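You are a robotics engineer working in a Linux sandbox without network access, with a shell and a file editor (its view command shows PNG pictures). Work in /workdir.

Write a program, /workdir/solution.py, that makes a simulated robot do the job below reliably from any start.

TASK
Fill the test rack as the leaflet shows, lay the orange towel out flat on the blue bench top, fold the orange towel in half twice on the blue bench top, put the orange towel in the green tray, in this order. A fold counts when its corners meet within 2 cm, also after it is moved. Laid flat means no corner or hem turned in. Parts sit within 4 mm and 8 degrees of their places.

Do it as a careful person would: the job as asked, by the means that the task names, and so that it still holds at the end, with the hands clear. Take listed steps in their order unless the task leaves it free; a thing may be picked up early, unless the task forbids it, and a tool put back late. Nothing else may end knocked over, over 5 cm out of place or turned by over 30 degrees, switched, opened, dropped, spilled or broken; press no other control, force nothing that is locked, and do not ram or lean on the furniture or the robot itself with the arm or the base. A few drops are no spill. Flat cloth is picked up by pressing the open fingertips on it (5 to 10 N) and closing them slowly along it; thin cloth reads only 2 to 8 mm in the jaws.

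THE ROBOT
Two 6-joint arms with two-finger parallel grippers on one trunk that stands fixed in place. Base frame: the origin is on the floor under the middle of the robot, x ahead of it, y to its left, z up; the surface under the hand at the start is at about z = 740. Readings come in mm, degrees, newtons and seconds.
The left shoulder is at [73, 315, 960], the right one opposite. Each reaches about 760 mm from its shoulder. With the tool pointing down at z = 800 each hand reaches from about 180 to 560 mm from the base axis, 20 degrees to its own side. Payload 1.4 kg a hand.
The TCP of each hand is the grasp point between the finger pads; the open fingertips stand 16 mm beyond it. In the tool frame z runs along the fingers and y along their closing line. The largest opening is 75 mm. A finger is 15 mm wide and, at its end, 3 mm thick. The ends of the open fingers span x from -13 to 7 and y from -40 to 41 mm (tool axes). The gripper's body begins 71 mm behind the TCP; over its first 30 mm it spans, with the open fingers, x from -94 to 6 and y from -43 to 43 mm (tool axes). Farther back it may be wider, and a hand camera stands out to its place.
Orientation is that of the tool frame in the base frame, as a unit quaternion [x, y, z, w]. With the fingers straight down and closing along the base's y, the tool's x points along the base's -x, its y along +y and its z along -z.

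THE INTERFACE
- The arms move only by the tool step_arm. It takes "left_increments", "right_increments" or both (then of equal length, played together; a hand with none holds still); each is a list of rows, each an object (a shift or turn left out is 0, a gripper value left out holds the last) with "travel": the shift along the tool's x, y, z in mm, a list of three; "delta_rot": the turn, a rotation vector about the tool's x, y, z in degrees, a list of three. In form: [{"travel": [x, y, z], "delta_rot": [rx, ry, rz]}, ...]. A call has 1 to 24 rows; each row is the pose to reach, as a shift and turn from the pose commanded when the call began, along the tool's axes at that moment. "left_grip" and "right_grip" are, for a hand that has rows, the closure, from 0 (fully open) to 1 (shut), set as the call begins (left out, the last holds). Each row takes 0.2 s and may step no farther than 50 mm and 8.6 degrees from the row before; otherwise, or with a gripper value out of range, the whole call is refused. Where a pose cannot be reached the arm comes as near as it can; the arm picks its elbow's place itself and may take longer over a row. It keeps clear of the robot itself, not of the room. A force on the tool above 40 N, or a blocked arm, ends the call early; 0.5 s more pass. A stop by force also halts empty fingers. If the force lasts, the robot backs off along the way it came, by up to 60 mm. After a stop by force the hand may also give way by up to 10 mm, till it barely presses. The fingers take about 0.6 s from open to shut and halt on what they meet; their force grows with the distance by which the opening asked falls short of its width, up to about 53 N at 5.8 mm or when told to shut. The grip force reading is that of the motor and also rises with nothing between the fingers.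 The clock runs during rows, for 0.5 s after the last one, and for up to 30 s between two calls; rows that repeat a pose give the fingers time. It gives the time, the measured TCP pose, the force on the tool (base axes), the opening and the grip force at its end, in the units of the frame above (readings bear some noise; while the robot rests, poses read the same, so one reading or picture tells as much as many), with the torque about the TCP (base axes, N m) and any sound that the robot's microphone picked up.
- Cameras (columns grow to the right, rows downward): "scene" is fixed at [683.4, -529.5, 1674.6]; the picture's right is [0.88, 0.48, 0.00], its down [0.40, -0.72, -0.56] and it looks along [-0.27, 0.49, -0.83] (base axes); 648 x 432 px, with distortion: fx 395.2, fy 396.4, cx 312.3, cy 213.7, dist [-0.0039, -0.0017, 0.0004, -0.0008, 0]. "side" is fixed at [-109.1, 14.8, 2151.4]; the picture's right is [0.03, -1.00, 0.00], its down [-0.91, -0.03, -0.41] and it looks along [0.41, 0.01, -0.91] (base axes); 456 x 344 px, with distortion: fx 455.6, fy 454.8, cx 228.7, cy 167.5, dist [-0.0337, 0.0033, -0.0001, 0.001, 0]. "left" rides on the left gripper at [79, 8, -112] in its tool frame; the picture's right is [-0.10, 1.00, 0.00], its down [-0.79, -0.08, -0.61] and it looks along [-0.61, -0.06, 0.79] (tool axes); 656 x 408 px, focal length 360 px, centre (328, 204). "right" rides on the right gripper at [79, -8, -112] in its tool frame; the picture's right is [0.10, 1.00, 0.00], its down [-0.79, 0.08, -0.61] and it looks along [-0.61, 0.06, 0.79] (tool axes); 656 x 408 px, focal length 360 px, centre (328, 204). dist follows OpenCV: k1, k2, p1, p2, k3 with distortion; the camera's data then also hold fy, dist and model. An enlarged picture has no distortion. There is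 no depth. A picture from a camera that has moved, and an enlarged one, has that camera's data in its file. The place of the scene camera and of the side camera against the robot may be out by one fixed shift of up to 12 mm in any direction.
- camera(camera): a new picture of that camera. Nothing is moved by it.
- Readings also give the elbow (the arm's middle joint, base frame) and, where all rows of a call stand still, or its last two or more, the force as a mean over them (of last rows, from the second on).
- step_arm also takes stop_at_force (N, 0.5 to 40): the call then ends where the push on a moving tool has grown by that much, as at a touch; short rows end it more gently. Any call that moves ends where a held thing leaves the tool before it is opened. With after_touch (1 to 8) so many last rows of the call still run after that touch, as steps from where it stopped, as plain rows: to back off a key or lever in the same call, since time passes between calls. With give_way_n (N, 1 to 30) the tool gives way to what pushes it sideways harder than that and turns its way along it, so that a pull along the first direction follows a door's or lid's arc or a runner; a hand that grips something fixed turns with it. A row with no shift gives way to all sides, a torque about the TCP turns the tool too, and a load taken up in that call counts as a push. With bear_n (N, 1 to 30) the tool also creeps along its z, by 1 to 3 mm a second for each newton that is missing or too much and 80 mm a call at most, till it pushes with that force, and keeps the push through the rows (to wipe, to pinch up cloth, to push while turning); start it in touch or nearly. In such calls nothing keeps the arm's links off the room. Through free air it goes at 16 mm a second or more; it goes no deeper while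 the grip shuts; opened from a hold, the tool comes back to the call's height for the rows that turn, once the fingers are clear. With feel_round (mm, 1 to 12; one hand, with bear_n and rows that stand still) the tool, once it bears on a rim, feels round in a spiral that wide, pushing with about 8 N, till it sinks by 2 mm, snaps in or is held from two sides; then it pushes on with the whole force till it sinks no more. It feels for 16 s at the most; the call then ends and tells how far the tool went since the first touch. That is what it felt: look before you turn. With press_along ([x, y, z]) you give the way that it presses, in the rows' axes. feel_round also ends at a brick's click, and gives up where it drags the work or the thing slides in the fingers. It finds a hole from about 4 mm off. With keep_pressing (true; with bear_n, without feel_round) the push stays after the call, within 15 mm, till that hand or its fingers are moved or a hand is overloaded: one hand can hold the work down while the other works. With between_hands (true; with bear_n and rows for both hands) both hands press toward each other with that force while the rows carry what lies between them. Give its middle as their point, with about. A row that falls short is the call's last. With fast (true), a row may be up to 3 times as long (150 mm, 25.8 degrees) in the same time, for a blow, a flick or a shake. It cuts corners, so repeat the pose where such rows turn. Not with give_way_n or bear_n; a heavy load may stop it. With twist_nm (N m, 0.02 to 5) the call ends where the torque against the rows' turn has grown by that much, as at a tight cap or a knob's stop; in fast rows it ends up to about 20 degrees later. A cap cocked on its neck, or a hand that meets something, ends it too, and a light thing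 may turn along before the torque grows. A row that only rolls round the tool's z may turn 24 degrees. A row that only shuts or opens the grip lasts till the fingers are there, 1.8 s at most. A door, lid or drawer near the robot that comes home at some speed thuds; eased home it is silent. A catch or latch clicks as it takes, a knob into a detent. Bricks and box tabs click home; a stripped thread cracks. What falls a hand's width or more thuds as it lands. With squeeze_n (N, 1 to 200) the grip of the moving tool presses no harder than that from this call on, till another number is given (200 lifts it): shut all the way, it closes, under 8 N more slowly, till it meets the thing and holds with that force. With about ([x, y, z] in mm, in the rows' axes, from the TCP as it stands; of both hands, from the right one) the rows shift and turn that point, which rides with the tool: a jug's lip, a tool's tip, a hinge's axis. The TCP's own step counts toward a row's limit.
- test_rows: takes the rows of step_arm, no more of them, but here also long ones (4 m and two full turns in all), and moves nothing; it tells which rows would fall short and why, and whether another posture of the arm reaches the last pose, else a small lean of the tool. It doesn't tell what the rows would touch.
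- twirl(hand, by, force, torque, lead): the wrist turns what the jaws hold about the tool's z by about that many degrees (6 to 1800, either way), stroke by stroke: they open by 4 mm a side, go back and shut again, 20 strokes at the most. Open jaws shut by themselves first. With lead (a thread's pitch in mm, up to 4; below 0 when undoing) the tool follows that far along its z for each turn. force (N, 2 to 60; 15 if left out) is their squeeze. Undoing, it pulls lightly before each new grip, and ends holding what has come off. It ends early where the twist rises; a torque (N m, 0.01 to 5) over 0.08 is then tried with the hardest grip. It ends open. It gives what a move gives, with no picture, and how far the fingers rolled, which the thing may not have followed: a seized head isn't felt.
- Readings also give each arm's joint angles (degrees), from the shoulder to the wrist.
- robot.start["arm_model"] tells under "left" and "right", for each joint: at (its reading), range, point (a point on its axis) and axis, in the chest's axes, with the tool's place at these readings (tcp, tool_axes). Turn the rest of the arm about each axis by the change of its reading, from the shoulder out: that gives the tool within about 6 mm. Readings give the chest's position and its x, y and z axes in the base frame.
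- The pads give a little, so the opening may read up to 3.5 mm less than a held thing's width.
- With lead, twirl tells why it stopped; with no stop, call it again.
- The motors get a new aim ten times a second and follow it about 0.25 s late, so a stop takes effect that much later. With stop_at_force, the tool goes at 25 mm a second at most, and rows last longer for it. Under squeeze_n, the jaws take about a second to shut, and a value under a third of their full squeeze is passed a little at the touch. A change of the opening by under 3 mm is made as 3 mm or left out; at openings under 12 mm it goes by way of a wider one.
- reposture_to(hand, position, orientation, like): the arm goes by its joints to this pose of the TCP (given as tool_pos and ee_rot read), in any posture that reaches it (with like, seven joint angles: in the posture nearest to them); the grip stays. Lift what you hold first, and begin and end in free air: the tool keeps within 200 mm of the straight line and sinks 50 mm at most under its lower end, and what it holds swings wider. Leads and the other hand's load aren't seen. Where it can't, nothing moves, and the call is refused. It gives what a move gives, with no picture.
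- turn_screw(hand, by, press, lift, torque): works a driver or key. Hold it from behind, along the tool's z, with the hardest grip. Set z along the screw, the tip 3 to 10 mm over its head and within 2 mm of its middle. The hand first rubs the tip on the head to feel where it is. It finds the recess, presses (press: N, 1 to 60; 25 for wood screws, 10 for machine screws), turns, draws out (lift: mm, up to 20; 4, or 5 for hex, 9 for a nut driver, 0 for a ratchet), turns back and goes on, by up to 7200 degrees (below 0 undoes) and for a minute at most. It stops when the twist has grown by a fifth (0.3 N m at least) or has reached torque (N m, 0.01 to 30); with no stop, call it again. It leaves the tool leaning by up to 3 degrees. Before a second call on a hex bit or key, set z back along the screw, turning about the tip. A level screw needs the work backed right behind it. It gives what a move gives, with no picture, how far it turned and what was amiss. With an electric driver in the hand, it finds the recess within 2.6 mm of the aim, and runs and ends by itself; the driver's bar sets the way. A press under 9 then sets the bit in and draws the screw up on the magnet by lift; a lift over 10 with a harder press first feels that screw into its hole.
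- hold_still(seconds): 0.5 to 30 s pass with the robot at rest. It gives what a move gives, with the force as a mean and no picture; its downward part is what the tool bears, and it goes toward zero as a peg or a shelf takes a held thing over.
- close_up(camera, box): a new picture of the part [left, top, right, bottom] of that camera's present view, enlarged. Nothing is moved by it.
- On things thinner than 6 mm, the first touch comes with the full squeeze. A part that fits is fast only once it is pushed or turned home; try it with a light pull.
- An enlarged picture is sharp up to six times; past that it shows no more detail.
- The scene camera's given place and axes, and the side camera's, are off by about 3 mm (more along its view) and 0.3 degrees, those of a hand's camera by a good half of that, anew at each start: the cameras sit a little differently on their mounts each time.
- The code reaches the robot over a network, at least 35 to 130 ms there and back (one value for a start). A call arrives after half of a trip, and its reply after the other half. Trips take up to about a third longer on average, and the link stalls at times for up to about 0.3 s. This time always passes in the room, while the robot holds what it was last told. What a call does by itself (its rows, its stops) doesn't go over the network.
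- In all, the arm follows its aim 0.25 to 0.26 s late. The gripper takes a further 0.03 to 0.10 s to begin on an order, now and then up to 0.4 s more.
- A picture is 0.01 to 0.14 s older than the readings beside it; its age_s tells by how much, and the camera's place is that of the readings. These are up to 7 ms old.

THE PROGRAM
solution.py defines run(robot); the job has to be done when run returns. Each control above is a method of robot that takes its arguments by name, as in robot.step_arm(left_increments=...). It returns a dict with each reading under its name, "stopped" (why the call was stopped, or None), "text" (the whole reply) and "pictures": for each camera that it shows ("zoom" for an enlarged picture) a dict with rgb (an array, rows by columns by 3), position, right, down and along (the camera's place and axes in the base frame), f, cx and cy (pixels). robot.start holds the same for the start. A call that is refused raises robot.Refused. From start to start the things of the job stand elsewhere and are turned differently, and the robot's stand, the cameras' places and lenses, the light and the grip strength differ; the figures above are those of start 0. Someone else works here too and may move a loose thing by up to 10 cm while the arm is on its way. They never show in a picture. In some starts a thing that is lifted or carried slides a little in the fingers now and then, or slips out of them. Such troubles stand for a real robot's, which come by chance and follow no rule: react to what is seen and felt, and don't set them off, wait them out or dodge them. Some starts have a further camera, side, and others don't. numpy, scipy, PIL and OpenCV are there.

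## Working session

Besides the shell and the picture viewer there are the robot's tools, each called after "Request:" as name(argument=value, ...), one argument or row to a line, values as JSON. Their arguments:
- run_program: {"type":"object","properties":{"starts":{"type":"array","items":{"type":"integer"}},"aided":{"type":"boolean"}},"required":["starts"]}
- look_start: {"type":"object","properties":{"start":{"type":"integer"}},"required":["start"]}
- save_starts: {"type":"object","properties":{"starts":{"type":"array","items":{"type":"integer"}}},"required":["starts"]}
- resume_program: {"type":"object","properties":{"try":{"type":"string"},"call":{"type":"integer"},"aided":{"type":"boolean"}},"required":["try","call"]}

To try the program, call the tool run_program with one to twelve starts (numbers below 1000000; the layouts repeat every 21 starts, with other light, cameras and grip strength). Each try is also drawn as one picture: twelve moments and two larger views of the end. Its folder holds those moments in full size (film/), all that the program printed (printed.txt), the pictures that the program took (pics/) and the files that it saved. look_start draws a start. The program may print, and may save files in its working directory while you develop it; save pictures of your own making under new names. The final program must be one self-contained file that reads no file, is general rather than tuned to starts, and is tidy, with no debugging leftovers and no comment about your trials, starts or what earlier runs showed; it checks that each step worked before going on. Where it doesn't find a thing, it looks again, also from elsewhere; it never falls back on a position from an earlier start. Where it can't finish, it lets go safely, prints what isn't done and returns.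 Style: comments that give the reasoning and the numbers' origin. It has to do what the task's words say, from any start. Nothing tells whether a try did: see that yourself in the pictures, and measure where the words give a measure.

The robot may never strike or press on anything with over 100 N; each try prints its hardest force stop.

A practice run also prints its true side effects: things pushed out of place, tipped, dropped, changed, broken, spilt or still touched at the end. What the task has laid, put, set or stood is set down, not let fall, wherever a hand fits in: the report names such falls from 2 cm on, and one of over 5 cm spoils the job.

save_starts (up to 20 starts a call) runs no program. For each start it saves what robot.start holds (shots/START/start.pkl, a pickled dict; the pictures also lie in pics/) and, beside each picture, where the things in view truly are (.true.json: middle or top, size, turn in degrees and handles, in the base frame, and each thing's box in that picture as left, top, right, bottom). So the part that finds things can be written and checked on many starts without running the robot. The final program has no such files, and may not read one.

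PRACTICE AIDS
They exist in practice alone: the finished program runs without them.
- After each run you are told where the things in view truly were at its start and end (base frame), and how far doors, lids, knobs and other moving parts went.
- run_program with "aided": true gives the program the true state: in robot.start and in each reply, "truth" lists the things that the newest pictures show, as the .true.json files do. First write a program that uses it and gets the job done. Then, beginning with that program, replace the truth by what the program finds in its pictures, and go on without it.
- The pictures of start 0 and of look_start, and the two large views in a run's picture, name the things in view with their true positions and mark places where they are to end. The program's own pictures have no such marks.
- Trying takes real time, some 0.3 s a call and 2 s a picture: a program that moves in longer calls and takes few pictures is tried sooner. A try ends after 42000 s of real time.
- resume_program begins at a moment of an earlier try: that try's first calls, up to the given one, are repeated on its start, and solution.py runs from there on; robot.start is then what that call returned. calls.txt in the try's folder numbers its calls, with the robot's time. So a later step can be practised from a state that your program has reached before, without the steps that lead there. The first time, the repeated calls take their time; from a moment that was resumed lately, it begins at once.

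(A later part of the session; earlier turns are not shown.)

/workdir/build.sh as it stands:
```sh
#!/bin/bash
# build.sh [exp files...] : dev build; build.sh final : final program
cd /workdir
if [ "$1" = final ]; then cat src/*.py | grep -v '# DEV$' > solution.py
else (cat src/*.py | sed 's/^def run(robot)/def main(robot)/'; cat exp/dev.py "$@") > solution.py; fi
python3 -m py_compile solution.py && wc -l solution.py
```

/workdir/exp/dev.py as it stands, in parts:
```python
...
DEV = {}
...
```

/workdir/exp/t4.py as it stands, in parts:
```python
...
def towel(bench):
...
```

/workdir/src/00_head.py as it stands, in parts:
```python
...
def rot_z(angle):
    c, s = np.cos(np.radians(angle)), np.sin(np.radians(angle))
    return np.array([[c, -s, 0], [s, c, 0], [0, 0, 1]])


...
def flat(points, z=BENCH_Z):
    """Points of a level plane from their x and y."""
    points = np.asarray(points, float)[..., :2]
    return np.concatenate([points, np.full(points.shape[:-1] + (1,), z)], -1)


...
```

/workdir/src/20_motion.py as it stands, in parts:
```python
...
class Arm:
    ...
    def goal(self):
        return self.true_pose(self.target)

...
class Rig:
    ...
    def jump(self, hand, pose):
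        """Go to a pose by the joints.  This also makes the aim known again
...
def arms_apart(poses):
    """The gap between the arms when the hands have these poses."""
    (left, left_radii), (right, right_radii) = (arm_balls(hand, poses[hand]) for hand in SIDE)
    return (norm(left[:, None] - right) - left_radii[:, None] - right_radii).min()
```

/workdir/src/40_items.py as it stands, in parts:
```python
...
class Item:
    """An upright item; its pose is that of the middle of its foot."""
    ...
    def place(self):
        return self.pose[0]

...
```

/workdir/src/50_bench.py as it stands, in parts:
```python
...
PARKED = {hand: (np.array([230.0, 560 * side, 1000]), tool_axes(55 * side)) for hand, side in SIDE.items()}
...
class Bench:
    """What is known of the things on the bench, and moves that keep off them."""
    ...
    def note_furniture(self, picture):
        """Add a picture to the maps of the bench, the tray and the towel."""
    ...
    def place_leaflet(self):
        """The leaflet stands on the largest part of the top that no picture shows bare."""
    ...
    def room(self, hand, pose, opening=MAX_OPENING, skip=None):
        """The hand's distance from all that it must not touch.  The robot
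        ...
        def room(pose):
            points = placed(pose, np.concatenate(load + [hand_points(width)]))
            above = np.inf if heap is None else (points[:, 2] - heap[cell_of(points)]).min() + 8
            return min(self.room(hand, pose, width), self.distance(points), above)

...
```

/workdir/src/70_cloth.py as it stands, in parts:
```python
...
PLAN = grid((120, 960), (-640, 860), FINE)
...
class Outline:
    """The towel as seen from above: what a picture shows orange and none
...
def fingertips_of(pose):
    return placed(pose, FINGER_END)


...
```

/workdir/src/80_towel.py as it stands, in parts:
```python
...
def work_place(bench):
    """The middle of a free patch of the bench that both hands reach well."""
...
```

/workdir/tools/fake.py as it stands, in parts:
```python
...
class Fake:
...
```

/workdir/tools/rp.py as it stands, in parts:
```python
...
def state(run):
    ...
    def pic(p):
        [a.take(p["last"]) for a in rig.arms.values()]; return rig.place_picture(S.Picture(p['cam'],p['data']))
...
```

```bash
cd /workdir; cat src/00_head.py src/20_motion.py
```

```text
"""Fill the test rack, spread the towel, fold it twice and put it in the tray.

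Lengths are in mm, angles in degrees, forces in N.  A pose is (position,
rotation matrix) in the base frame.
"""
import contextlib
import copy
import functools
import itertools

import cv2
import numpy as np
from scipy import ndimage
from scipy.optimize import least_squares
from scipy.spatial.transform import Rotation

BENCH_Z = 740.0                     # height of the bench top, from the brief
SIDE = {"left": 1, "right": -1}
OTHER = {"left": "right", "right": "left"}
UP = np.array([0.0, 0.0, 1.0])
DOWN = np.diag([-1.0, 1.0, -1.0])   # fingers down, camera on the robot's side


class Trouble(Exception):
    """A step did not work; the text says what was seen or felt."""


# ---------------------------------------------------------------- geometry

def rot_x(angle):
    c, s = np.cos(np.radians(angle)), np.sin(np.radians(angle))
    return np.array([[1, 0, 0], [0, c, -s], [0, s, c]])


def rot_y(angle):
    c, s = np.cos(np.radians(angle)), np.sin(np.radians(angle))
    return np.array([[c, 0, s], [0, 1, 0], [-s, 0, c]])


def rot_z(angle):
    c, s = np.cos(np.radians(angle)), np.sin(np.radians(angle))
    return np.array([[c, -s, 0], [s, c, 0], [0, 0, 1]])


def turn(vector):
    """The matrix of a rotation vector."""
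    return cv2.Rodrigues(np.radians(np.asarray(vector, float)))[0]


def turn_of(matrix):
    """The rotation vector of a matrix."""
    return Rotation.from_matrix(matrix).as_rotvec(degrees=True)


def norm(vectors):
    return np.linalg.norm(vectors, axis=-1)


def unit(vectors):
    vectors = np.asarray(vectors, float)
    return vectors / np.maximum(norm(vectors), 1e-9)[..., None]


def heading(vector):
    return np.degrees(np.arctan2(vector[1], vector[0]))


def wrap(angle, period=360.0):
    return (angle + period / 2) % period - period / 2


def at_height(point, z):
    return np.array([point[0], point[1], z], float)


def flat(points, z=BENCH_Z):
    """Points of a level plane from their x and y."""
    points = np.asarray(points, float)[..., :2]
    return np.concatenate([points, np.full(points.shape[:-1] + (1,), z)], -1)


def placed(pose, points):
    """Points given in the frame of a pose, in the base frame."""
    return pose[0] + np.asarray(points, float) @ pose[1].T


def compose(outer, inner):
    return placed(outer, inner[0]), outer[1] @ inner[1]


def inverse(pose):
    return -pose[1].T @ pose[0], pose[1].T


def nudged(pose, change):
    """A pose shifted by change[:3] and turned about its origin by change[3:]."""
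    return pose[0] + change[:3], turn(change[3:]) @ pose[1]


def shifted(pose, shift):
    return pose[0] + shift, pose[1]


def blend(first, second, part):
    return (first[0] + part * (second[0] - first[0]),
            turn(part * turn_of(second[1] @ first[1].T)) @ first[1])


def tool_axes(yaw, lean=0.0):
    """Tool axes with a level closing line; the camera looks towards `yaw`,
    and the fingers lean that way by `lean`."""
    return rot_z(yaw) @ rot_y(-lean) @ DOWN


# -------------------------------------------------------------- kinematics
# Link lengths and joint ranges are those of robot.start["arm_model"].  The six
# angles are counted alike for both arms: swing, shoulder, elbow, wrist pitch,
# wrist side tilt, roll.

UPPER_ARM = 264.0
FOREARM = np.array([245.0, 0.0, 60.0])
WRIST = 74.0
HAND = np.array([44.0, 0.0, 166.3])     # wrist centre to TCP, tool axes
# The ranges, less a margin for the joints' offsets and lag; the elbow also
# keeps off its stretched position at 14 degrees, where it is hard to control.
JOINT_LOW = np.array([-130, -70, 34, -83, -75, -112.0])
JOINT_HIGH = np.array([130, 112, 168, 83, 75, 112.0])


def shoulder(hand):
    return np.array([60.0, 300.0 * SIDE[hand], 960.0])


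def chain(hand, q):
    """Shoulder, elbow, wrist pitch axis and wrist centre, and the tool's axes."""
    axes = rot_z(q[0])
    points = [shoulder(hand) + 20 * axes[:, 0]]
    for angle, link in ((q[1], UPPER_ARM * UP), (q[2] - 90, FOREARM), (q[3] - 90, -WRIST * UP)):
        axes = axes @ rot_y(angle)
        points.append(points[-1] + axes @ link)
    return points, axes @ rot_x(q[4]) @ rot_z(q[5]) @ DOWN


def forward(hand, q):
    points, axes = chain(hand, q)
    return points[-1] + axes @ HAND, axes


def joints_for(hand, pose):
    """Joint angles for a pose, elbow up; a pose too far away gives a
    stretched elbow, which within_range refuses."""
    wrist = pose[0] - pose[1] @ HAND - shoulder(hand)
    swing = heading(wrist)
    m = rot_z(-swing) @ pose[1] @ DOWN
    pitch = np.degrees(np.arctan2(m[0, 2], m[2, 2]))
    tilt = np.degrees(np.arcsin(np.clip(-m[1, 2], -1, 1)))
    roll = np.degrees(np.arctan2(m[1, 0], m[1, 1]))
    out, _, up = [norm(wrist[:2]) - 20, 0, wrist[2]] + WRIST * rot_y(pitch)[:, 2]
    fore = norm(FOREARM)
    cosine = (out ** 2 + up ** 2 - UPPER_ARM ** 2 - fore ** 2) / (2 * UPPER_ARM * fore)
    bend = np.arccos(np.clip(cosine, -1, 1))
    lift = np.degrees(np.arctan2(out, up)
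                      - np.arctan2(fore * np.sin(bend), UPPER_ARM + fore * np.cos(bend)))
    elbow = np.degrees(bend + np.arctan2(FOREARM[2], FOREARM[0]))
    return np.array([swing, lift, elbow, pitch + 180 - lift - elbow, tilt, roll])


def within_range(q, margin=0.0):
    return bool(np.all(q > JOINT_LOW + margin) and np.all(q < JOINT_HIGH - margin))


# ------------------------------------------------------------------ motion

MAX_OPENING = 75.0
ROW_TRAVEL, ROW_TURN = 48.0, 8.3    # just inside the limits of a row
# Friction keeps each joint behind its command by about this much (command
# minus reading); the figures are brought up to date after each free move.
FRICTION_LAG = np.array([0.4, 1.1, 0.7, 0.55, 0.6, 0.7])
# The expected size of an arm's errors: an offset for each joint (the brief's
# 2 to 6 degrees lie in the wrist), the shift and the turn of its camera on the
# mount, and the shift of the TCP in a middle posture ("some millimetres").
ARM_ERRORS = np.array([0.5, 0.7, 0.7, 3, 2.5, 3] + [1.5, 1.2, 2.5] + [0.2] * 3 + [4] * 3)
MIDDLE_POSTURE = np.array([0, 20, 100, 60, 0, 0.0])


def line(start, end, step=40.0):
    """Poses along a straight line, at most `step` apart."""
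    count = int(max(norm(end[0] - start[0]) / step,
                    norm(turn_of(end[1] @ start[1].T)) / (step / 6), 1) + 0.999)
    return [blend(start, end, (k + 1) / count) for k in range(count)]


def swing(hand, start, end):
    """Poses between two others by way of the joints, which keeps them within
    reach; the height changes evenly."""
    first, last = joints_for(hand, start), joints_for(hand, end)
    count = int(max(norm(end[0] - start[0]) / 40, abs(last - first).max() / 7, 1) + 0.999)
    poses = []
    for part in np.arange(1, count + 1) / count:
        point, axes = forward(hand, first + part * (last - first))
        poses.append((at_height(point, start[0][2] + part * (end[0][2] - start[0][2])), axes))
    return poses


def eased(path):
    """The path with its last step slowed.  A sudden stop throws the soft
    joints on by a few millimetres, and friction holds them there."""
    return path[:-1] + [blend(path[-2], path[-1], part) for part in (0.5, 0.8, 0.95, 1, 1)]


class Arm:
    """What an arm was told, what it reads, and how far its readings are out.

    `aim` is the pose last commanded, in the robot's own terms.  `goal` and
    `pose` are where the hand should be and is, in the room.
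    """

    def __init__(self, hand, start):
        self.hand = hand
        self.set_errors(np.zeros(len(ARM_ERRORS)))
        self.lag = np.array([-FRICTION_LAG, 0 * FRICTION_LAG, FRICTION_LAG])
        self.way = np.zeros(6, int)     # how each joint last turned: -1, 0 or 1
        self.held = None                # an item, with its pose in the tool frame
        self.astray = False             # whether the robot has changed the aim by itself
        self.take(start)
        self.target = self.read
        self.aim = forward(hand, self.read)
        self.view = Picture(hand, start["pictures"][hand])      # stands for any whole picture
        self.mount = compose(inverse(self.aim), self.view.read_pose)
        hide_hand(self.view, self)

    def take(self, reply):
        axes = Rotation.from_quat(reply[f"{self.hand}_ee_rot"]).as_matrix()
        self.read = joints_for(self.hand, (np.array(reply[f"{self.hand}_tool_pos"]), axes))
        self.width = reply[f"{self.hand}_grip_width"]
        self.force = np.array(reply[f"{self.hand}_ft_force"])

    def set_errors(self, errors):
        self.errors = errors
        self.shift = (errors[12:] + forward(self.hand, MIDDLE_POSTURE)[0]
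                      - forward(self.hand, MIDDLE_POSTURE + errors[:6])[0])

    def true_pose(self, read):
        return shifted(forward(self.hand, read + self.errors[:6]), self.shift)

    def reading_for(self, pose):
        return joints_for(self.hand, shifted(pose, -self.shift)) - self.errors[:6]

    def reading_at(self, picture):
        return joints_for(self.hand, compose(picture.read_pose, inverse(self.mount)))

    @property
    def true_mount(self):
        return nudged(self.mount, self.errors[6:12])

    @property
    def pose(self):
        return self.true_pose(self.read)

    @property
    def goal(self):
        return self.true_pose(self.target)

    def reaches(self, pose, margin=0.0):
        return within_range(self.reading_for(pose), margin)

    def lead(self, target):
        """The aim that brings the joints to `target`: each is led by its lag."""
        moving = abs(target - self.target) > 0.03
        self.way = np.where(moving, np.sign(target - self.target), self.way).astype(int)
        self.target = target
        return forward(self.hand, target + self.lag[self.way + 1, range(6)])

    def rebase(self):
        """Count the next move from where the joints are, not where they should be."""
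        self.target, self.way = self.read, 0 * self.way

    def learn_lag(self, before):
        """A joint that has just turned freely shows its lag in that direction."""
        lag = joints_for(self.hand, self.aim) - self.read
        for joint in np.nonzero((self.read - before) * self.way > 0.25)[0]:
            if abs(lag[joint]) < 2 * FRICTION_LAG[joint] + 0.3:
                known = self.lag[self.way[joint] + 1]
                known[joint] += 0.35 * (lag[joint] - known[joint])


class Rig:
    """The robot's controls in terms of true poses."""

    def __init__(self, robot):
        self.robot = robot
        self.arms = {hand: Arm(hand, robot.start) for hand in SIDE}
        self.fixed = {name: Picture(name, data) for name, data in robot.start["pictures"].items()
                      if name not in SIDE}
        self.fixed_errors = {name: np.zeros(6) for name in self.fixed}
        self.reply = robot.start

    def order(self, control, **arguments):
        try:
            self.reply = control(**arguments)
        except self.robot.Refused as refusal:
            raise Trouble(f"a move was refused: {refusal}") from refusal
        for arm in self.arms.values():
            arm.take(self.reply)

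    def jump(self, hand, pose):
        """Go to a pose by the joints.  This also makes the aim known again
        after a call that has changed it by itself."""
        arm = self.arms[hand]
        arm.rebase()
        aim = arm.lead(arm.reading_for(pose))
        q, side = joints_for(hand, aim).tolist(), SIDE[hand]
        self.order(self.robot.reposture_to, hand=hand, position=aim[0].tolist(),
                   orientation=Rotation.from_matrix(aim[1]).as_quat().tolist(),
                   like=[-side * q[0], q[1], 0, q[2], q[3], 90 + side * q[4], side * q[5]])
        arm.aim, arm.astray = aim, False

    def play(self, paths, free=True, **options):
        """Take the hands along their lists of poses, all in the same time.
        `free` says that they touch nothing on the way."""
        count = max(len(path) for path in paths.values())
        arms = [self.arms[hand] for hand in paths]
        rows = [[arm.aim for arm in arms]]
        for k in range(count):
            aims = [arm.lead(arm.reading_for(path[min(k, len(path) - 1)]))
                    for arm, path in zip(arms, paths.values())]
            pairs = list(zip(rows[-1], aims))
            parts = int(max(max(norm(b[0] - a[0]) / ROW_TRAVEL,
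                                norm(turn_of(b[1] @ a[1].T)) / ROW_TURN) for a, b in pairs)) + 1
            rows += [[blend(a, b, (n + 1) / parts) for a, b in pairs] for n in range(parts)]
        before = [arm.read for arm in arms]
        for first in range(1, len(rows), 24):
            self.send(arms, rows[first:first + 24], options)
        if free:
            for arm, read in zip(arms, before):
                arm.learn_lag(read)

    def send(self, arms, rows, options):
        increments = {}
        for arm, aims in zip(arms, zip(*rows)):
            steps = [compose(inverse(arm.aim), aim) for aim in aims]
            increments[f"{arm.hand}_increments"] = [
                {"travel": shift.tolist(), "delta_rot": turn_of(axes).tolist()} for shift, axes in steps]
            arm.aim = aims[-1]
        self.order(self.robot.step_arm, **increments, **options)
        if self.reply["stopped"] or "out of reach" in self.reply["text"]:
            for arm in arms:
                arm.astray = True
            # A row that falls only a little short does no harm.
            if self.reply["stopped"] or any(abs(joints_for(arm.hand, arm.aim) - arm.read).max() > 8 for arm in arms):
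                for arm in arms:
                    arm.target, arm.aim = arm.read, forward(arm.hand, arm.read)
                raise Trouble(f"a move ended early: {self.reply['stopped'] or 'out of reach'}")

    def move(self, hand, *poses, step=40.0, **options):
        """Go through the poses along straight lines."""
        path = [self.arms[hand].goal]
        for pose in poses:
            path += line(path[-1], pose, step)
        self.play({hand: eased(path)[1:]}, **options)

    def grip(self, hands, opening, rows=1, **options):
        grips = {f"{hand}_grip": 1 - opening / MAX_OPENING for hand in hands}
        self.play({hand: [self.arms[hand].goal] * rows for hand in hands}, False, **grips, **options)

    def place_picture(self, picture):
        if picture.camera in SIDE:
            arm = self.arms[picture.camera]
            picture.pose = compose(arm.true_pose(arm.reading_at(picture)), arm.true_mount)
            if not picture.hidden.any():
                hide_hand(picture, arm)
        else:
            picture.pose = nudged(picture.read_pose, self.fixed_errors[picture.camera])
        return picture

    def look(self, camera, points=None):
        """A new picture with its camera's true pose, enlarged to the given
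        points if they fill only a part of it."""
        if points is not None:
            if camera in SIDE:
                arm = self.arms[camera]
                whole, arm.view.pose = arm.view, compose(arm.pose, arm.true_mount)
            else:
                whole = self.place_picture(self.fixed[camera])
            pixels = whole.project(points)
            size = np.maximum(np.ptp(pixels, axis=0), whole.size / 6)
            size = whole.size * min((size / whole.size).max(), 1)
            corner = np.clip((pixels.min(0) + pixels.max(0) - size) / 2, 0, whole.size - size)
            if size[0] < 0.9 * whole.size[0]:
                reply = self.robot.close_up(camera=camera, box=[int(v) for v in (*corner, *(corner + size))])
                return self.place_picture(Picture(camera, reply["pictures"]["zoom"]))
        return self.place_picture(Picture(camera, self.robot.camera(camera=camera)["pictures"][camera]))


# --------------------------------------------------------------- clearance

# The robot's own parts, as far as test_rows keeps the hands off them.
CHEST = np.array([[-75, -445, 815], [160, 445, 860]])   # the plate that carries the arms
SHOULDER_RADIUS, SHOULDER_TOP = 70.0, 1040.0


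def finger_points(opening, side):
    """Points all over a finger, in the tool frame.  It is a wedge that grows
    from the tip, as given in the brief, to the gripper's body."""
    return np.array([(x, side * (opening / 2 + thick * (3 + 26 * part)), 16 - 87 * part)
                     for part in np.linspace(0, 1, 9)
                     for x in np.linspace(-13 - 81 * part, 7, 3 + int(8 * part))
                     for thick in (0, 1)])


@functools.cache
def hand_points(opening):
    """Points all over a hand: the fingers, the body, the camera on its stalk."""
    body = [(x, y, z) for x in (-94, -60, -25, 6) for y in (-43, 0, 43) for z in (-71, -120, -170)]
    camera = [(x, y, z) for x in (35, 62, 96) for y in (-24, 24) for z in (-95, -130)]
    return np.concatenate([finger_points(opening, -1), finger_points(opening, 1), body, camera])


def hide_hand(picture, arm):
    """Mark where a hand's camera sees its own fingers and their rail."""
    rail = [(x, y, z) for x in (-94, 10) for y in (-62, 62) for z in (-58, -110)]
    for points in (finger_points(arm.width, -1), finger_points(arm.width, 1), rail):
        picture.hide(points, 0.9, arm.true_mount)


def box_distance(points, box):
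    return norm(np.maximum(np.maximum(box[0] - points, points - box[1]), 0))


def column_distance(points, radius, top, square=False):
    """Distance to an upright column whose axis passes through the origin."""
    beside = np.maximum(abs(points[:, :2]) - radius, 0) if square else points[:, :2]
    beside = np.maximum(norm(beside) - (0 if square else radius), 0)
    return np.hypot(beside, np.maximum(points[:, 2] - top, 0))


def body_distance(hand, points):
    return np.minimum(box_distance(points, CHEST), column_distance(
        points - flat(shoulder(hand), 0), SHOULDER_RADIUS, SHOULDER_TOP))


def arm_balls(hand, pose):
    """Middles and radii of balls that cover an arm and its hand."""
    joints = np.array(chain(hand, joints_for(hand, pose))[0])
    links = np.concatenate([np.linspace(a, b, count) for a, b, count in zip(joints, joints[1:], (4, 6, 3))])
    hand = np.array([(0, 0, 0, 20), (-20, 0, -40, 42), (-25, 0, -95, 55), (-62, 0, -95, 55), (79, 0, -112, 28)])
    return np.concatenate([links, placed(pose, hand[:, :3])]), np.append(np.full(len(links), 48), hand[:, 3])


def arms_apart(poses):
    """The gap between the arms when the hands have these poses."""
    (left, left_radii), (right, right_radii) = (arm_balls(hand, poses[hand]) for hand in SIDE)
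    return (norm(left[:, None] - right) - left_radii[:, None] - right_radii).min()
```

```bash
cd /workdir; cat tools/c9.py tools/fake.py tools/rp.py tools/lg.py tools/lm.py tools/d7.py tools/d8.py
```

```text
from rp import *
# kinematic dry run of exp/t3 with synthetic outlines
from fake import Fake
import traceback,os
os.makedirs('/tmp/fake',exist_ok=True)
for s,variant in [(int(a.split(':')[0]),a.split(':')[1].split(',')) for a in sys.argv[1:]]:
    os.chdir('/workdir'); S,L,rig,P,pic,r=state(f'009_start{s}'); b=S.Bench(rig); b.rack=(r,S.rot_z(0))
    n=int(re.findall(r'\[(\d+) \d+s\] items',open(f'runs/009_start{s}/say.txt').read())[0]); os.chdir('/tmp/fake')
    for p in P:
        if p['n']<=n and p['data']['f']<600: b.note_furniture(pic(p))
    b.place_leaflet(); place=S.work_place(b); print('==',s,place,b.tray.mean(0))
    b.racked={hole:S.Item(kind,(S.flat(hole,-22),np.eye(3))) for kind,hole in S.STEPS}
    S.note=lambda *a,**k:None
    o0=S.Outline(b).add(pic([p for p in P if p['cam']=='scene'][0]))
    f=Fake(s,S); rig.robot=f; S.ncalls=lambda:0; S.tw=lambda:dict(own_corners=np.zeros((4,3)),lies_open=0); S.true_flat=lambda:(0,True)
    for h in S.SIDE: rig.jump(h,S.PARKED[h])
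    S.holds_cloth=lambda a:True; cur=[o0.border]; real=S.Outline.add
    class Pic:
        def project(s,p): return np.stack(np.meshgrid(np.arange(p.shape[1]),np.arange(p.shape[0])),-1).astype(float)
        def sees(s,p): return np.ones(p.shape[:2],bool)
    def add(self,_):
        m=cv2.fillPoly(np.zeros(S.PLAN.shape[:2],np.float32),[np.int32((np.array(cur[0])[:,:2]-S.PLAN[0,0])[:,::-1]/2)],1); p=Pic(); p.colours=dict(orange=m,bench=1-m,green=0*m); p.smooth=np.ones(m.shape+(3,),np.float32); return real(self,p)
    S.Outline.add=add; rig.look=lambda *a:Pic()
    def show(tag): print('  ',tag,[(np.int32(S.fingertips_of(a.goal)).tolist(),round(np.degrees(np.arccos(min(1,-a.goal[1][2,2]))))) for a in rig.arms.values()],round(S.arms_apart({h:a.goal for h,a in rig.arms.items()})),[round(b.room(h,a.goal,0)) for h,a in rig.arms.items()])
    def rect(c,a,d): return c[:2]+np.array([(-1,-1),(1,-1),(1,1),(-1,1)])*[a/2,d/2]
    stage=[0]; mode=['']
    def say(*a):
        if a[0].split()[0] in('FOLD1','FOLD2','TRANSFER','OPEN','REFINE'): mode[0]=a[0]; stage[0]=0
        if a[0].split()[0] in('FOLD1','FOLD2','TRANSFER','OPEN','REFINE','TROUBLE','tips','RELEASE'): print(*a)
        if a[0]=='TROUBLE': raise SystemExit
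    S.say=say
    def snap(tag):
        if tag in('hang','laid','took'): show(tag)
        l,rr=[S.fingertips_of(a.goal)[:2] for a in rig.arms.values()]
        if tag=='laid':
            stage[0]+=1
            if mode[0]=='OPEN' and stage[0]==1: cur[0]=l+np.array([(0,20),(70,-380),(0,-450),(-70,-380)])
            elif mode[0]=='OPEN' and stage[0]==2: cur[0]=l+np.array([(0,20),(0,-450),(-210,-290),(0,-10)])
            elif mode[0] in('OPEN','REFINE'): cur[0]=rect(place,275,395)
            elif mode[0]=='FOLD1': cur[0]=rect(place+(10 if variant[0]=='mid' else -40)*S.X,140,395)
            elif mode[0]=='FOLD2': cur[0]=rect(place+([10,30,0] if variant[1]=='mid' else [-40,-70,0]),140,200)
    S.snap=snap; S.DEV.update(bench=b,t0=time.time(),limit=1e9)
    S.R.choice=lambda c: variant[0] if 'hem' in c else variant[1] if 'end' in c else variant[2] if 'spine' in c else c[0]
    try: S.towel(b)
    except (Exception,SystemExit): print(traceback.format_exc()[-700:])
    print(f.t)
# smoke test: fake.py START  (kinematic robot, stale pictures)
import sys,os,importlib.util,numpy as np
sys.path.insert(0,'/workdir/tools')
import u
from scipy.spatial.transform import Rotation as Ro
def load(path='/workdir/solution.py'):
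    spec=importlib.util.spec_from_file_location('sol',path); S=importlib.util.module_from_spec(spec); spec.loader.exec_module(S); return S
class Fake:
    class Refused(Exception): pass
    def __init__(s,i,S):
        s.S=S; s.start=u.start(i); s.start['truth']=u.truth(i); s.t=0; s.n=0
        s.p={h:(np.array(s.start[h+'_tool_pos']),Ro.from_quat(s.start[h+'_ee_rot']).as_matrix()) for h in ('left','right')}
        s.m={h:S.compose(S.inverse(s.p[h]),S.Picture(h,s.start['pictures'][h]).read_pose) for h in s.p}; s.w={h:75. for h in s.p}
    def rep(s):
        r=dict(time=s.t,stopped=None,text='',pictures={})
        for h,(p,R) in s.p.items(): r.update({h+'_tool_pos':p.tolist(),h+'_ee_rot':Ro.from_matrix(R).as_quat().tolist(),h+'_grip_width':s.w[h],h+'_ft_force':[0,0,0],h+'_gripper_force':0})
        return r
    def reposture_to(s,hand,position,orientation,like=None):
        s.p[hand]=(np.array(position),Ro.from_quat(orientation).as_matrix()); s.t+=1.5; return s.rep()
    def step_arm(s,**k):
        for h in s.p:
            rows=k.get(h+'_increments')
            if not rows: continue
            assert 1<=len(rows)<=24; p0,R0=s.p[h]; a,b=np.zeros(3),np.eye(3)
            for r in rows:
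                t,R=np.array(r['travel']),Ro.from_rotvec(r['delta_rot'],degrees=True).as_matrix()
                assert np.linalg.norm(t-a)<=50 and np.degrees(Ro.from_matrix(R@b.T).magnitude())<=8.6; a,b=t,R
            s.p[h]=(p0+R0@a,R0@b); n=len(rows)
            if h+'_grip' in k: assert 0<=k[h+'_grip']<=1; s.w[h]=75*(1-k[h+'_grip'])
        s.t+=.2*n+.6; return s.rep()
    def pic(s,c):
        d=dict(s.start['pictures'][c])
        if c in s.p:
            p,R=s.S.compose(s.p[c],s.m[c]); d.update(position=p,right=R[:,0],down=R[:,1],along=R[:,2])
        return d
    def camera(s,camera): return dict(pictures={camera:s.pic(camera)},text='')
    def close_up(s,camera,box): return dict(pictures={'zoom':s.pic(camera)},text='')
    def hold_still(s,seconds): s.t+=seconds; return s.rep()
if __name__=='__main__':
    S=load(); os.makedirs('/tmp/fake',exist_ok=True); os.chdir('/tmp/fake')
    if os.path.exists('say.txt'): os.remove('say.txt')
    f=Fake(int(sys.argv[1]),S); S.run(f); print('time',f.t,'calls',S.ncalls())
# rp.py: replay helpers. state(run) -> S, L, rig (calibrated as in the run)
import sys,time; sys.path.insert(0,'/workdir/tools')
from lm import *
import cv2
def state(run):
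    S=load(); L=log(run,S); rig=S.Rig(Replay(L))
    errs=[l for l in open(f'/workdir/runs/{run}/say.txt') if '] rack [' in l][0]
    v=[np.array(x.split(),float) for x in re.findall(r'\[([^\]]*)\]',errs)[1:]]
    for a,x in zip(rig.arms.values(),v[1:]): a.set_errors(x)
    P=pics(L); w={'left':75,'right':75}; k=0
    for l in L:
        if 'reply' in l and 'left_grip_width' in l['reply']: w={h:l['reply'][h+'_grip_width'] for h in w}; last=l['reply']
        if l.get('call') in('camera','close_up') and 'reply' in l: P[k]['w']=w; P[k]['last']=last; k+=1
    def pic(p):
        [a.take(p["last"]) for a in rig.arms.values()]; return rig.place_picture(S.Picture(p['cam'],p['data']))
    for p in P:
        if p['cam'] not in S.BENCH_TINTS and 'close' not in p['tag'] and p['data']['f']<600: pic(p).colours
    return S,L,rig,P,pic,v[0]
import sys,pickle,re,numpy as np
sys.path.insert(0,'/workdir/tools')
from fake import load
np.set_printoptions(precision=1,suppress=True,linewidth=200)
class U(pickle.Unpickler):
    def find_class(s,m,n):
        if m in('<run_path>','sol','__main__'): return getattr(U.S,n)
        return super().find_class(m,n)
def log(run,S=None):
    import cv2
    U.S=S; L=U(open(f'/workdir/runs/{run}/log.pkl','rb')).load()
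    for l in L:
        for p in ((l.get('reply') or {}).get('pictures') or {}).values():
            if isinstance(p['rgb'],bytes): p['rgb']=cv2.imdecode(np.frombuffer(p['rgb'],np.uint8),1)
    return L
def extra(r): return [l for l in r['text'].split('\n') if not re.match(r'(time|left_|right_|chest|taken|right joints|left joints|truth)',l)]
class Done(BaseException): pass
class Replay:
    class Refused(Exception): pass
    def __init__(s,L,stop=10**9):
        s.C=[l for l in L if 'call' in l]; s.start=s.C[0]['reply']; s.k=0; s.stop=stop
    def __getattr__(s,name):
        def f(**k):
            s.k+=1
            if s.k>=len(s.C) or s.k>s.stop: raise Done('end')
            c=s.C[s.k]
            if c['call']!=name: raise Done(f"diverged at {s.k}: {name} vs {c['call']}")
            if 'refused' in c: raise s.Refused(c['refused'])
            return c['reply']
        return f
def aims(L,S):
    "yields (entry, aim poses after call, rows)"
    from scipy.spatial.transform import Rotation as Ro
    aim={}
    for l in L:
        rows={}
        if l.get('call')=='reposture_to' and 'reply' in l: a=l['args']; aim[a['hand']]=(np.array(a['position']),Ro.from_quat(a['orientation']).as_matrix())
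        if l.get('call')=='step_arm' and 'reply' in l:
            for h in ('left','right'):
                if h+'_increments' in l['args'] and h in aim:
                    rows[h]=[aim[h]]+[S.compose(aim[h],(np.array(r['travel']),S.turn(r['delta_rot']))) for r in l['args'][h+'_increments']]; aim[h]=rows[h][-1]
        yield l,dict(aim),rows
def readq(S,r,h):
    from scipy.spatial.transform import Rotation as Ro
    return S.joints_for(h,(np.array(r[h+'_tool_pos']),Ro.from_quat(r[h+'_ee_rot']).as_matrix()))
# lm.py run out cols w regex [first last]: montage of logged pictures, tagged by the note that follows
import sys,re; sys.path.insert(0,'/workdir/tools')
from lg import *
from mont import mont
def pics(L):
    n=-1; out=[]
    for i,l in enumerate(L):
        if 'reply' in l: n+=1
        if l.get('call') in('camera','close_up') and 'reply' in l:
            nx=L[i+1] if i+1<len(L) else {}
            out.append(dict(n=n,cam=l['args']['camera'],tag=nx.get('note',''),note=nx,data=list(l['reply']['pictures'].values())[0],truth=l['reply'].get('truth')))
    return out
if __name__=='__main__':
    P=[]
    for run in sys.argv[1].split(','):
        lo,hi=(int(sys.argv[6]),int(sys.argv[7])) if len(sys.argv)>6 else (0,10**6)
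        P+=[dict(p,run=run[4:]) for p in pics(log(run,load())) if re.search(sys.argv[5],p['tag']+':'+p['cam']) and lo<=p['n']<=hi]
    mont([p['data']['rgb'][:,:,::-1].copy() for p in P],sys.argv[2],int(sys.argv[3]),int(sys.argv[4]),[f"{p['run']} {p['n']} {p['tag']}:{p['cam']}" for p in P])
# d7.py run starts tagregex: top views (from the last hand pictures before each snap), true corners marked
import sys; sys.path.insert(0,'/workdir/tools')
from rp import *
ims=[];lab=[]
def top(S,q,c,h=260,v=260,k=1.5,cs=None):
    G=S.grid((c[0]-h,c[0]+h),(c[1]-v,c[1]+v),k)[::-1,::-1]
    im=S.sample(q.rgb,q.project(S.flat(G,745)))[:,:,::-1].copy()
    for i,p in enumerate(cs if cs is not None else []):
        xy=(int((c[1]+v-p[1])/k),int((c[0]+h-p[0])/k)); cv2.circle(im,xy,2,(255,0,255),-1); cv2.putText(im,str(i),xy,0,.4,(255,255,255))
    return im
for s in sys.argv[2].split(','):
    run=sys.argv[1]+'_start'+s; S,L,rig,P,pic,_=state(run); T=open(f'runs/{run}/say.txt').read()
    for b in P:
        if not re.search(sys.argv[3],b['tag']): continue
        t=[t for t in b['truth'] if t['name']=='orange towel']
        if not t or t[0]['lies_open']<float(sys.argv[4]) or t[0]['lies_open']>float(sys.argv[5]): continue
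        cs=np.array(t[0]['own_corners']); c=cs.mean(0)
        cand=[p for p in P if b['n']-16<p['n']<b['n'] and p['tag']=='outline']
        def score(p):
            q=pic(p); return q.sees(cs).sum()+(p['cam'] in('left','right'))*.5+.01*S.sample(q.colours['orange'],q.project(c+np.random.RandomState(0).uniform(-1,1,(90,3))*[130,190,0])).sum()*3
        a=max(cand,key=score); ims.append(top(S,pic(a),c,180,240,1.5,cs)); lab.append(f'{s} {b["n"]} {t[0]["lies_open"]}')
mont(ims,'v/p.png',6,320,lab)
# d8.py run starts what: top views of the last hand picture before a say line matching `what`
import sys; sys.path.insert(0,'/workdir/tools')
from rp import *
from mont import mont
def top(S,q,c,h=260,v=260,k=1.5,cs=None):
    G=S.grid((c[0]-h,c[0]+h),(c[1]-v,c[1]+v),k)[::-1,::-1]
    im=S.sample(q.rgb,q.project(S.flat(G,745)))[:,:,::-1].copy()
    for i,p in enumerate(cs if cs is not None else []):
        xy=(int((c[1]+v-p[1])/k),int((c[0]+h-p[0])/k)); cv2.circle(im,xy,2,(255,0,255),-1); cv2.putText(im,f'{i}:{int(p[2]-740)}',xy,0,.4,(255,255,255))
    return im
if __name__=='__main__':
  ims=[];lab=[]
  for s in sys.argv[2].split(','):
    run=sys.argv[1]+'_start'+s; S,L,rig,P,pic,_=state(run); T=open(f'runs/{run}/say.txt').read()
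    for n in re.findall(r'\[(\d+) \d+s\] '+sys.argv[3],T)[:int(sys.argv[4])]:
        n=int(n); cand=[p for p in P if p['n']<=n and p['tag']=='outline' and p['cam'] in('left','right')]
        a=cand[-1]; t=[t for t in a['truth'] if t['name']=='orange towel']
        if not t: continue
        cs=np.array(t[0]['own_corners']); c=np.array(t[0]['centre']); ims.append(top(S,pic(a),c,int(sys.argv[5]),int(sys.argv[6]),1.2,cs)); lab.append(f'{s} {n}')
  mont(ims,'v/p.png',int(sys.argv[7]),1900//int(sys.argv[7]),lab)
```

```bash
cd /workdir; ./build.sh exp/t4.py; cat > tools/c10.py <<'EOF'
from rp import *
# kinematic dry run of exp/t4 with synthetic outlines
from fake import Fake
import traceback,os
os.makedirs('/tmp/fake',exist_ok=True)
for s in map(int,sys.argv[1:]):
    os.chdir('/workdir'); S,L,rig,P,pic,r=state(f'009_start{s}'); b=S.Bench(rig); b.rack=(r,S.rot_z(0))
    n=int(re.findall(r'\[(\d+) \d+s\] items',open(f'runs/009_start{s}/say.txt').read())[0]); os.chdir('/tmp/fake')
    for p in P:
        if p['n']<=n and p['data']['f']<600: b.note_furniture(pic(p))
    b.place_leaflet(); place=S.work_place(b); print('==',s,place,b.tray.mean(0))
    b.racked={hole:S.Item(kind,(S.flat(hole,-22),np.eye(3))) for kind,hole in S.STEPS}
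    S.note=lambda *a,**k:None
    o0=S.Outline(b).add(pic([p for p in P if p['cam']=='scene'][0]))
    f=Fake(s,S); rig.robot=f; S.ncalls=lambda:0; S.tw=lambda:dict(own_corners=np.zeros((4,3)),lies_open=0)
    flats=[0]
    def tf(): flats[0]+=1; return flats[0]>=3 and flats[0]%2==1
    S.true_flat=tf; S.keep=lambda *a:None
    for h in S.SIDE: rig.jump(h,S.PARKED[h])
    S.holds_cloth=lambda a:True; cur=[o0.border]; real=S.Outline.add
    class Pic:
        def project(s,p): return np.stack(np.meshgrid(np.arange(p.shape[1]),np.arange(p.shape[0])),-1).astype(float)
        def sees(s,p): return np.ones(p.shape[:2],bool)
    def add(self,_,in_the_open=False):
        m=cv2.fillPoly(np.zeros(S.PLAN.shape[:2],np.float32),[np.int32((np.array(cur[0])[:,:2]-S.PLAN[0,0])[:,::-1]/2)],1); p=Pic(); p.colours=dict(orange=m,bench=1-m,green=0*m); p.smooth=np.ones(m.shape+(3,),np.float32); return real(self,p)
    S.Outline.add=add; rig.look=lambda *a:Pic()
    def show(tag): print('  ',tag,[(np.int32(S.fingertips_of(a.goal)).tolist(),round(np.degrees(np.arccos(min(1,-a.goal[1][2,2]))))) for a in rig.arms.values()],round(S.arms_apart({h:a.goal for h,a in rig.arms.items()})),[round(b.room(h,a.goal,0)) for h,a in rig.arms.items()],round(f.t))
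    def rect(c,a,d): return c[:2]+np.array([(-1,-1),(1,-1),(1,1),(-1,1)])*[a/2,d/2]
    stage=[0]; mode=['']; opens=[0]; done=[0]
    def say(*a):
        w=a[0].split()[0]
        if w in('FOLD1','FOLD2','MOVE','OPEN','REFINE'): mode[0]=w; mode[1:]=a[1:]; stage[0]=0; opens[0]+=w=='OPEN'
        if w in('FOLD1','FOLD2','MOVE','OPEN','REFINE','TROUBLE','tips'): print(*a)
        if w=='TROUBLE': raise SystemExit
    S.say=say
    def snap(tag):
        if tag in('hang','laid','took'): show(tag)
        l,rr=[S.fingertips_of(a.goal)[:2] for a in rig.arms.values()]
        if tag=='laid':
            stage[0]+=1
            if mode[0]=='OPEN': k,m=(l,[1,1]) if mode[1]=='left' else (rr,[1,-1])
            if mode[0]=='OPEN' and stage[0]==1: cur[0]=k+m*np.array([(0,20),(70,-380),(0,-450),(-70,-380)])
            elif mode[0]=='OPEN' and stage[0]==2: cur[0]=k+m*np.array([(0,20),(0,-450),(-210,-290),(0,-10)])
            elif mode[0]=='OPEN' and opens[0]==1: cur[0]=rect(place,200,300)
            elif mode[0] in('OPEN','REFINE'): cur[0]=rect(place,275,395)
            elif mode[0]=='FOLD1': cur[0]=rect(np.array([l[0]-55,place[1]]),140,395)
            elif mode[0]=='FOLD2': cur[0]=rect(l+[0,85],140,200)
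            elif mode[0]=='MOVE': cur[0]=rect(rr+[0,85],140,200); done[0]+=1
            else: done[0]+=1
    S.snap=snap; S.DEV.update(bench=b,t0=time.time(),limit=1e9); S.late=lambda:done[0]>=3
    try: S.towel(b)
    except (Exception,SystemExit): print(traceback.format_exc()[-700:])
    print(f.t)
EOF
cd tools; time python3 c10.py 1 13 2>&1 | cut -c1-220
```

```text
2223 solution.py
== 1 [500.  35. 740.] [ 630. -350.  755.]
OPEN left
   hang [([479, -114, 1216], 72), ([228, -558, 984], 0)] 354 [344, 145] 28
   laid [([480, 225, 910], 0), ([228, -558, 984], 0)] 510 [180, 145] 38
   hang [([357, 283, 994], 0), ([357, -143, 995], 2)] 209 [168, 167] 62
   laid [([617, 285, 765], 10), ([617, -145, 765], 16)] 220 [34, 33] 66
tips [([614, 272], 19, 0.26), ([614, -164], 454, 1.0), ([406, -6], 365, 1.0)]
   hang [([687, 222, 1020], 50), ([687, -153, 1019], 54)] 229 [147, 113] 96
   laid [([397, 227, 779], 0), ([397, -157, 780], 0)] 184 [50, 50] 104
OPEN right
   hang [([228, 558, 984], 0), ([479, 114, 1216], 72)] 354 [145, 344] 143
   laid [([228, 558, 984], 0), ([480, -225, 910], 0)] 510 [145, 95] 153
   hang [([357, 282, 995], 0), ([357, -142, 995], 2)] 207 [167, 167] 177
   laid [([617, 284, 765], 10), ([617, -144, 765], 18)] 218 [34, 33] 181
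tips [([614, -132], 16, 0.34), ([614, 302], 449, 1.0), ([406, 144], 359, 1.0)]
   hang [([687, 222, 1020], 50), ([687, -152, 1020], 54)] 229 [147, 113] 212
   laid [([397, 225, 780], 0), ([397, -155, 780], 0)] 181 [50, 50] 219
REFINE [1. 0. 0.]
   hang [([312, 223, 1019], 4), ([312, -152, 1020], 4)] 220 [142, 174] 282
   laid [([602, 225, 780], 10), ([602, -155, 780], 12)] 225 [49, 43] 287
FOLD1 25
   took [([488, 210, 760], 0), ([489, -141, 760], 0)] 114 [30, 30] 332
   hang [([340, 212, 885], 0), ([339, -144, 885], 0)] 118 [108, 108] 336
   laid [([520, 212, 765], 0), ([520, -144, 764], 0)] 118 [35, 35] 339
FOLD2 0 56
   took [([464, 34, 764], 2), ([228, -558, 984], 0)] 398 [35, 145] 395
   hang [([464, 359, 940], 2), ([228, -558, 984], 0)] 523 [210, 145] 399
   laid [([464, 59, 765], 2), ([228, -558, 984], 0)] 418 [35, 145] 404
MOVE 0 30 70
   took [([228, 558, 983], 0), ([463, 66, 772], 30)] 376 [145, 41] 442
   hang [([228, 558, 983], 0), ([464, 319, 955], 73)] 230 [145, 184] 448
   laid [([228, 558, 983], 0), ([463, 59, 767], 30)] 382 [145, 36] 455
MOVE 1 30 70
   took [([228, 558, 983], 0), ([462, 66, 772], 41)] 331 [145, 39] 503
   hang [([228, 558, 983], 0), ([630, -167, 955], 41)] 519 [145, 137] 511
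   laid [([228, 558, 983], 0), ([629, -437, 773], 41)] 529 [145, 0] 515
   hang [([228, 558, 983], 0), ([500, -64, 1030], 26)] 469 [145, 279] 549
   laid [([228, 558, 983], 0), ([500, 34, 769], 14)] 394 [145, 39] 554
557.5999999999999
== 13 [395. 235. 740.] [ 422.5 -145.   755. ]
OPEN left
   hang [([374, 45, 1216], 50), ([228, -558, 984], 0)] 425 [246, 147] 27
   laid [([374, 385, 910], 0), ([228, -558, 984], 0)] 524 [155, 147] 36
TROUBLE the right hand can't get at the towel's corner
ost recent call last):
  File "/workdir/tools/c10.py", line 51, in <module>
    try: S.towel(b)
         ~~~~~~~^^^
  File "/workdir/solution.py", line 2217, in towel
    o = spread(bench, place)
  File "/workdir/solution.py", line 2186, in spread
    trouble(t); put_down(bench, place); fails += 1
    ~~~~~~~^^^
  File "/workdir/solution.py", line 2173, in trouble
    def trouble(t): say('TROUBLE', t if isinstance(t, Trouble) else traceback.format_exc()[-600:])
                    ~~~^^^^^^^^^^^^^^^^^^^^^^^^^^^^^^^^^^^^^^^^^^^^^^^^^^^^^^^^^^^^^^^^^^^^^^^^^^^
  File "/workdir/tools/c10.py", line 34, in say
    if w=='TROUBLE': raise SystemExit
                     ^^^^^^^^^^^^^^^^
SystemExit

40.4
real	0m13.390s
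user	0m12.957s
sys	0m0.529s
```

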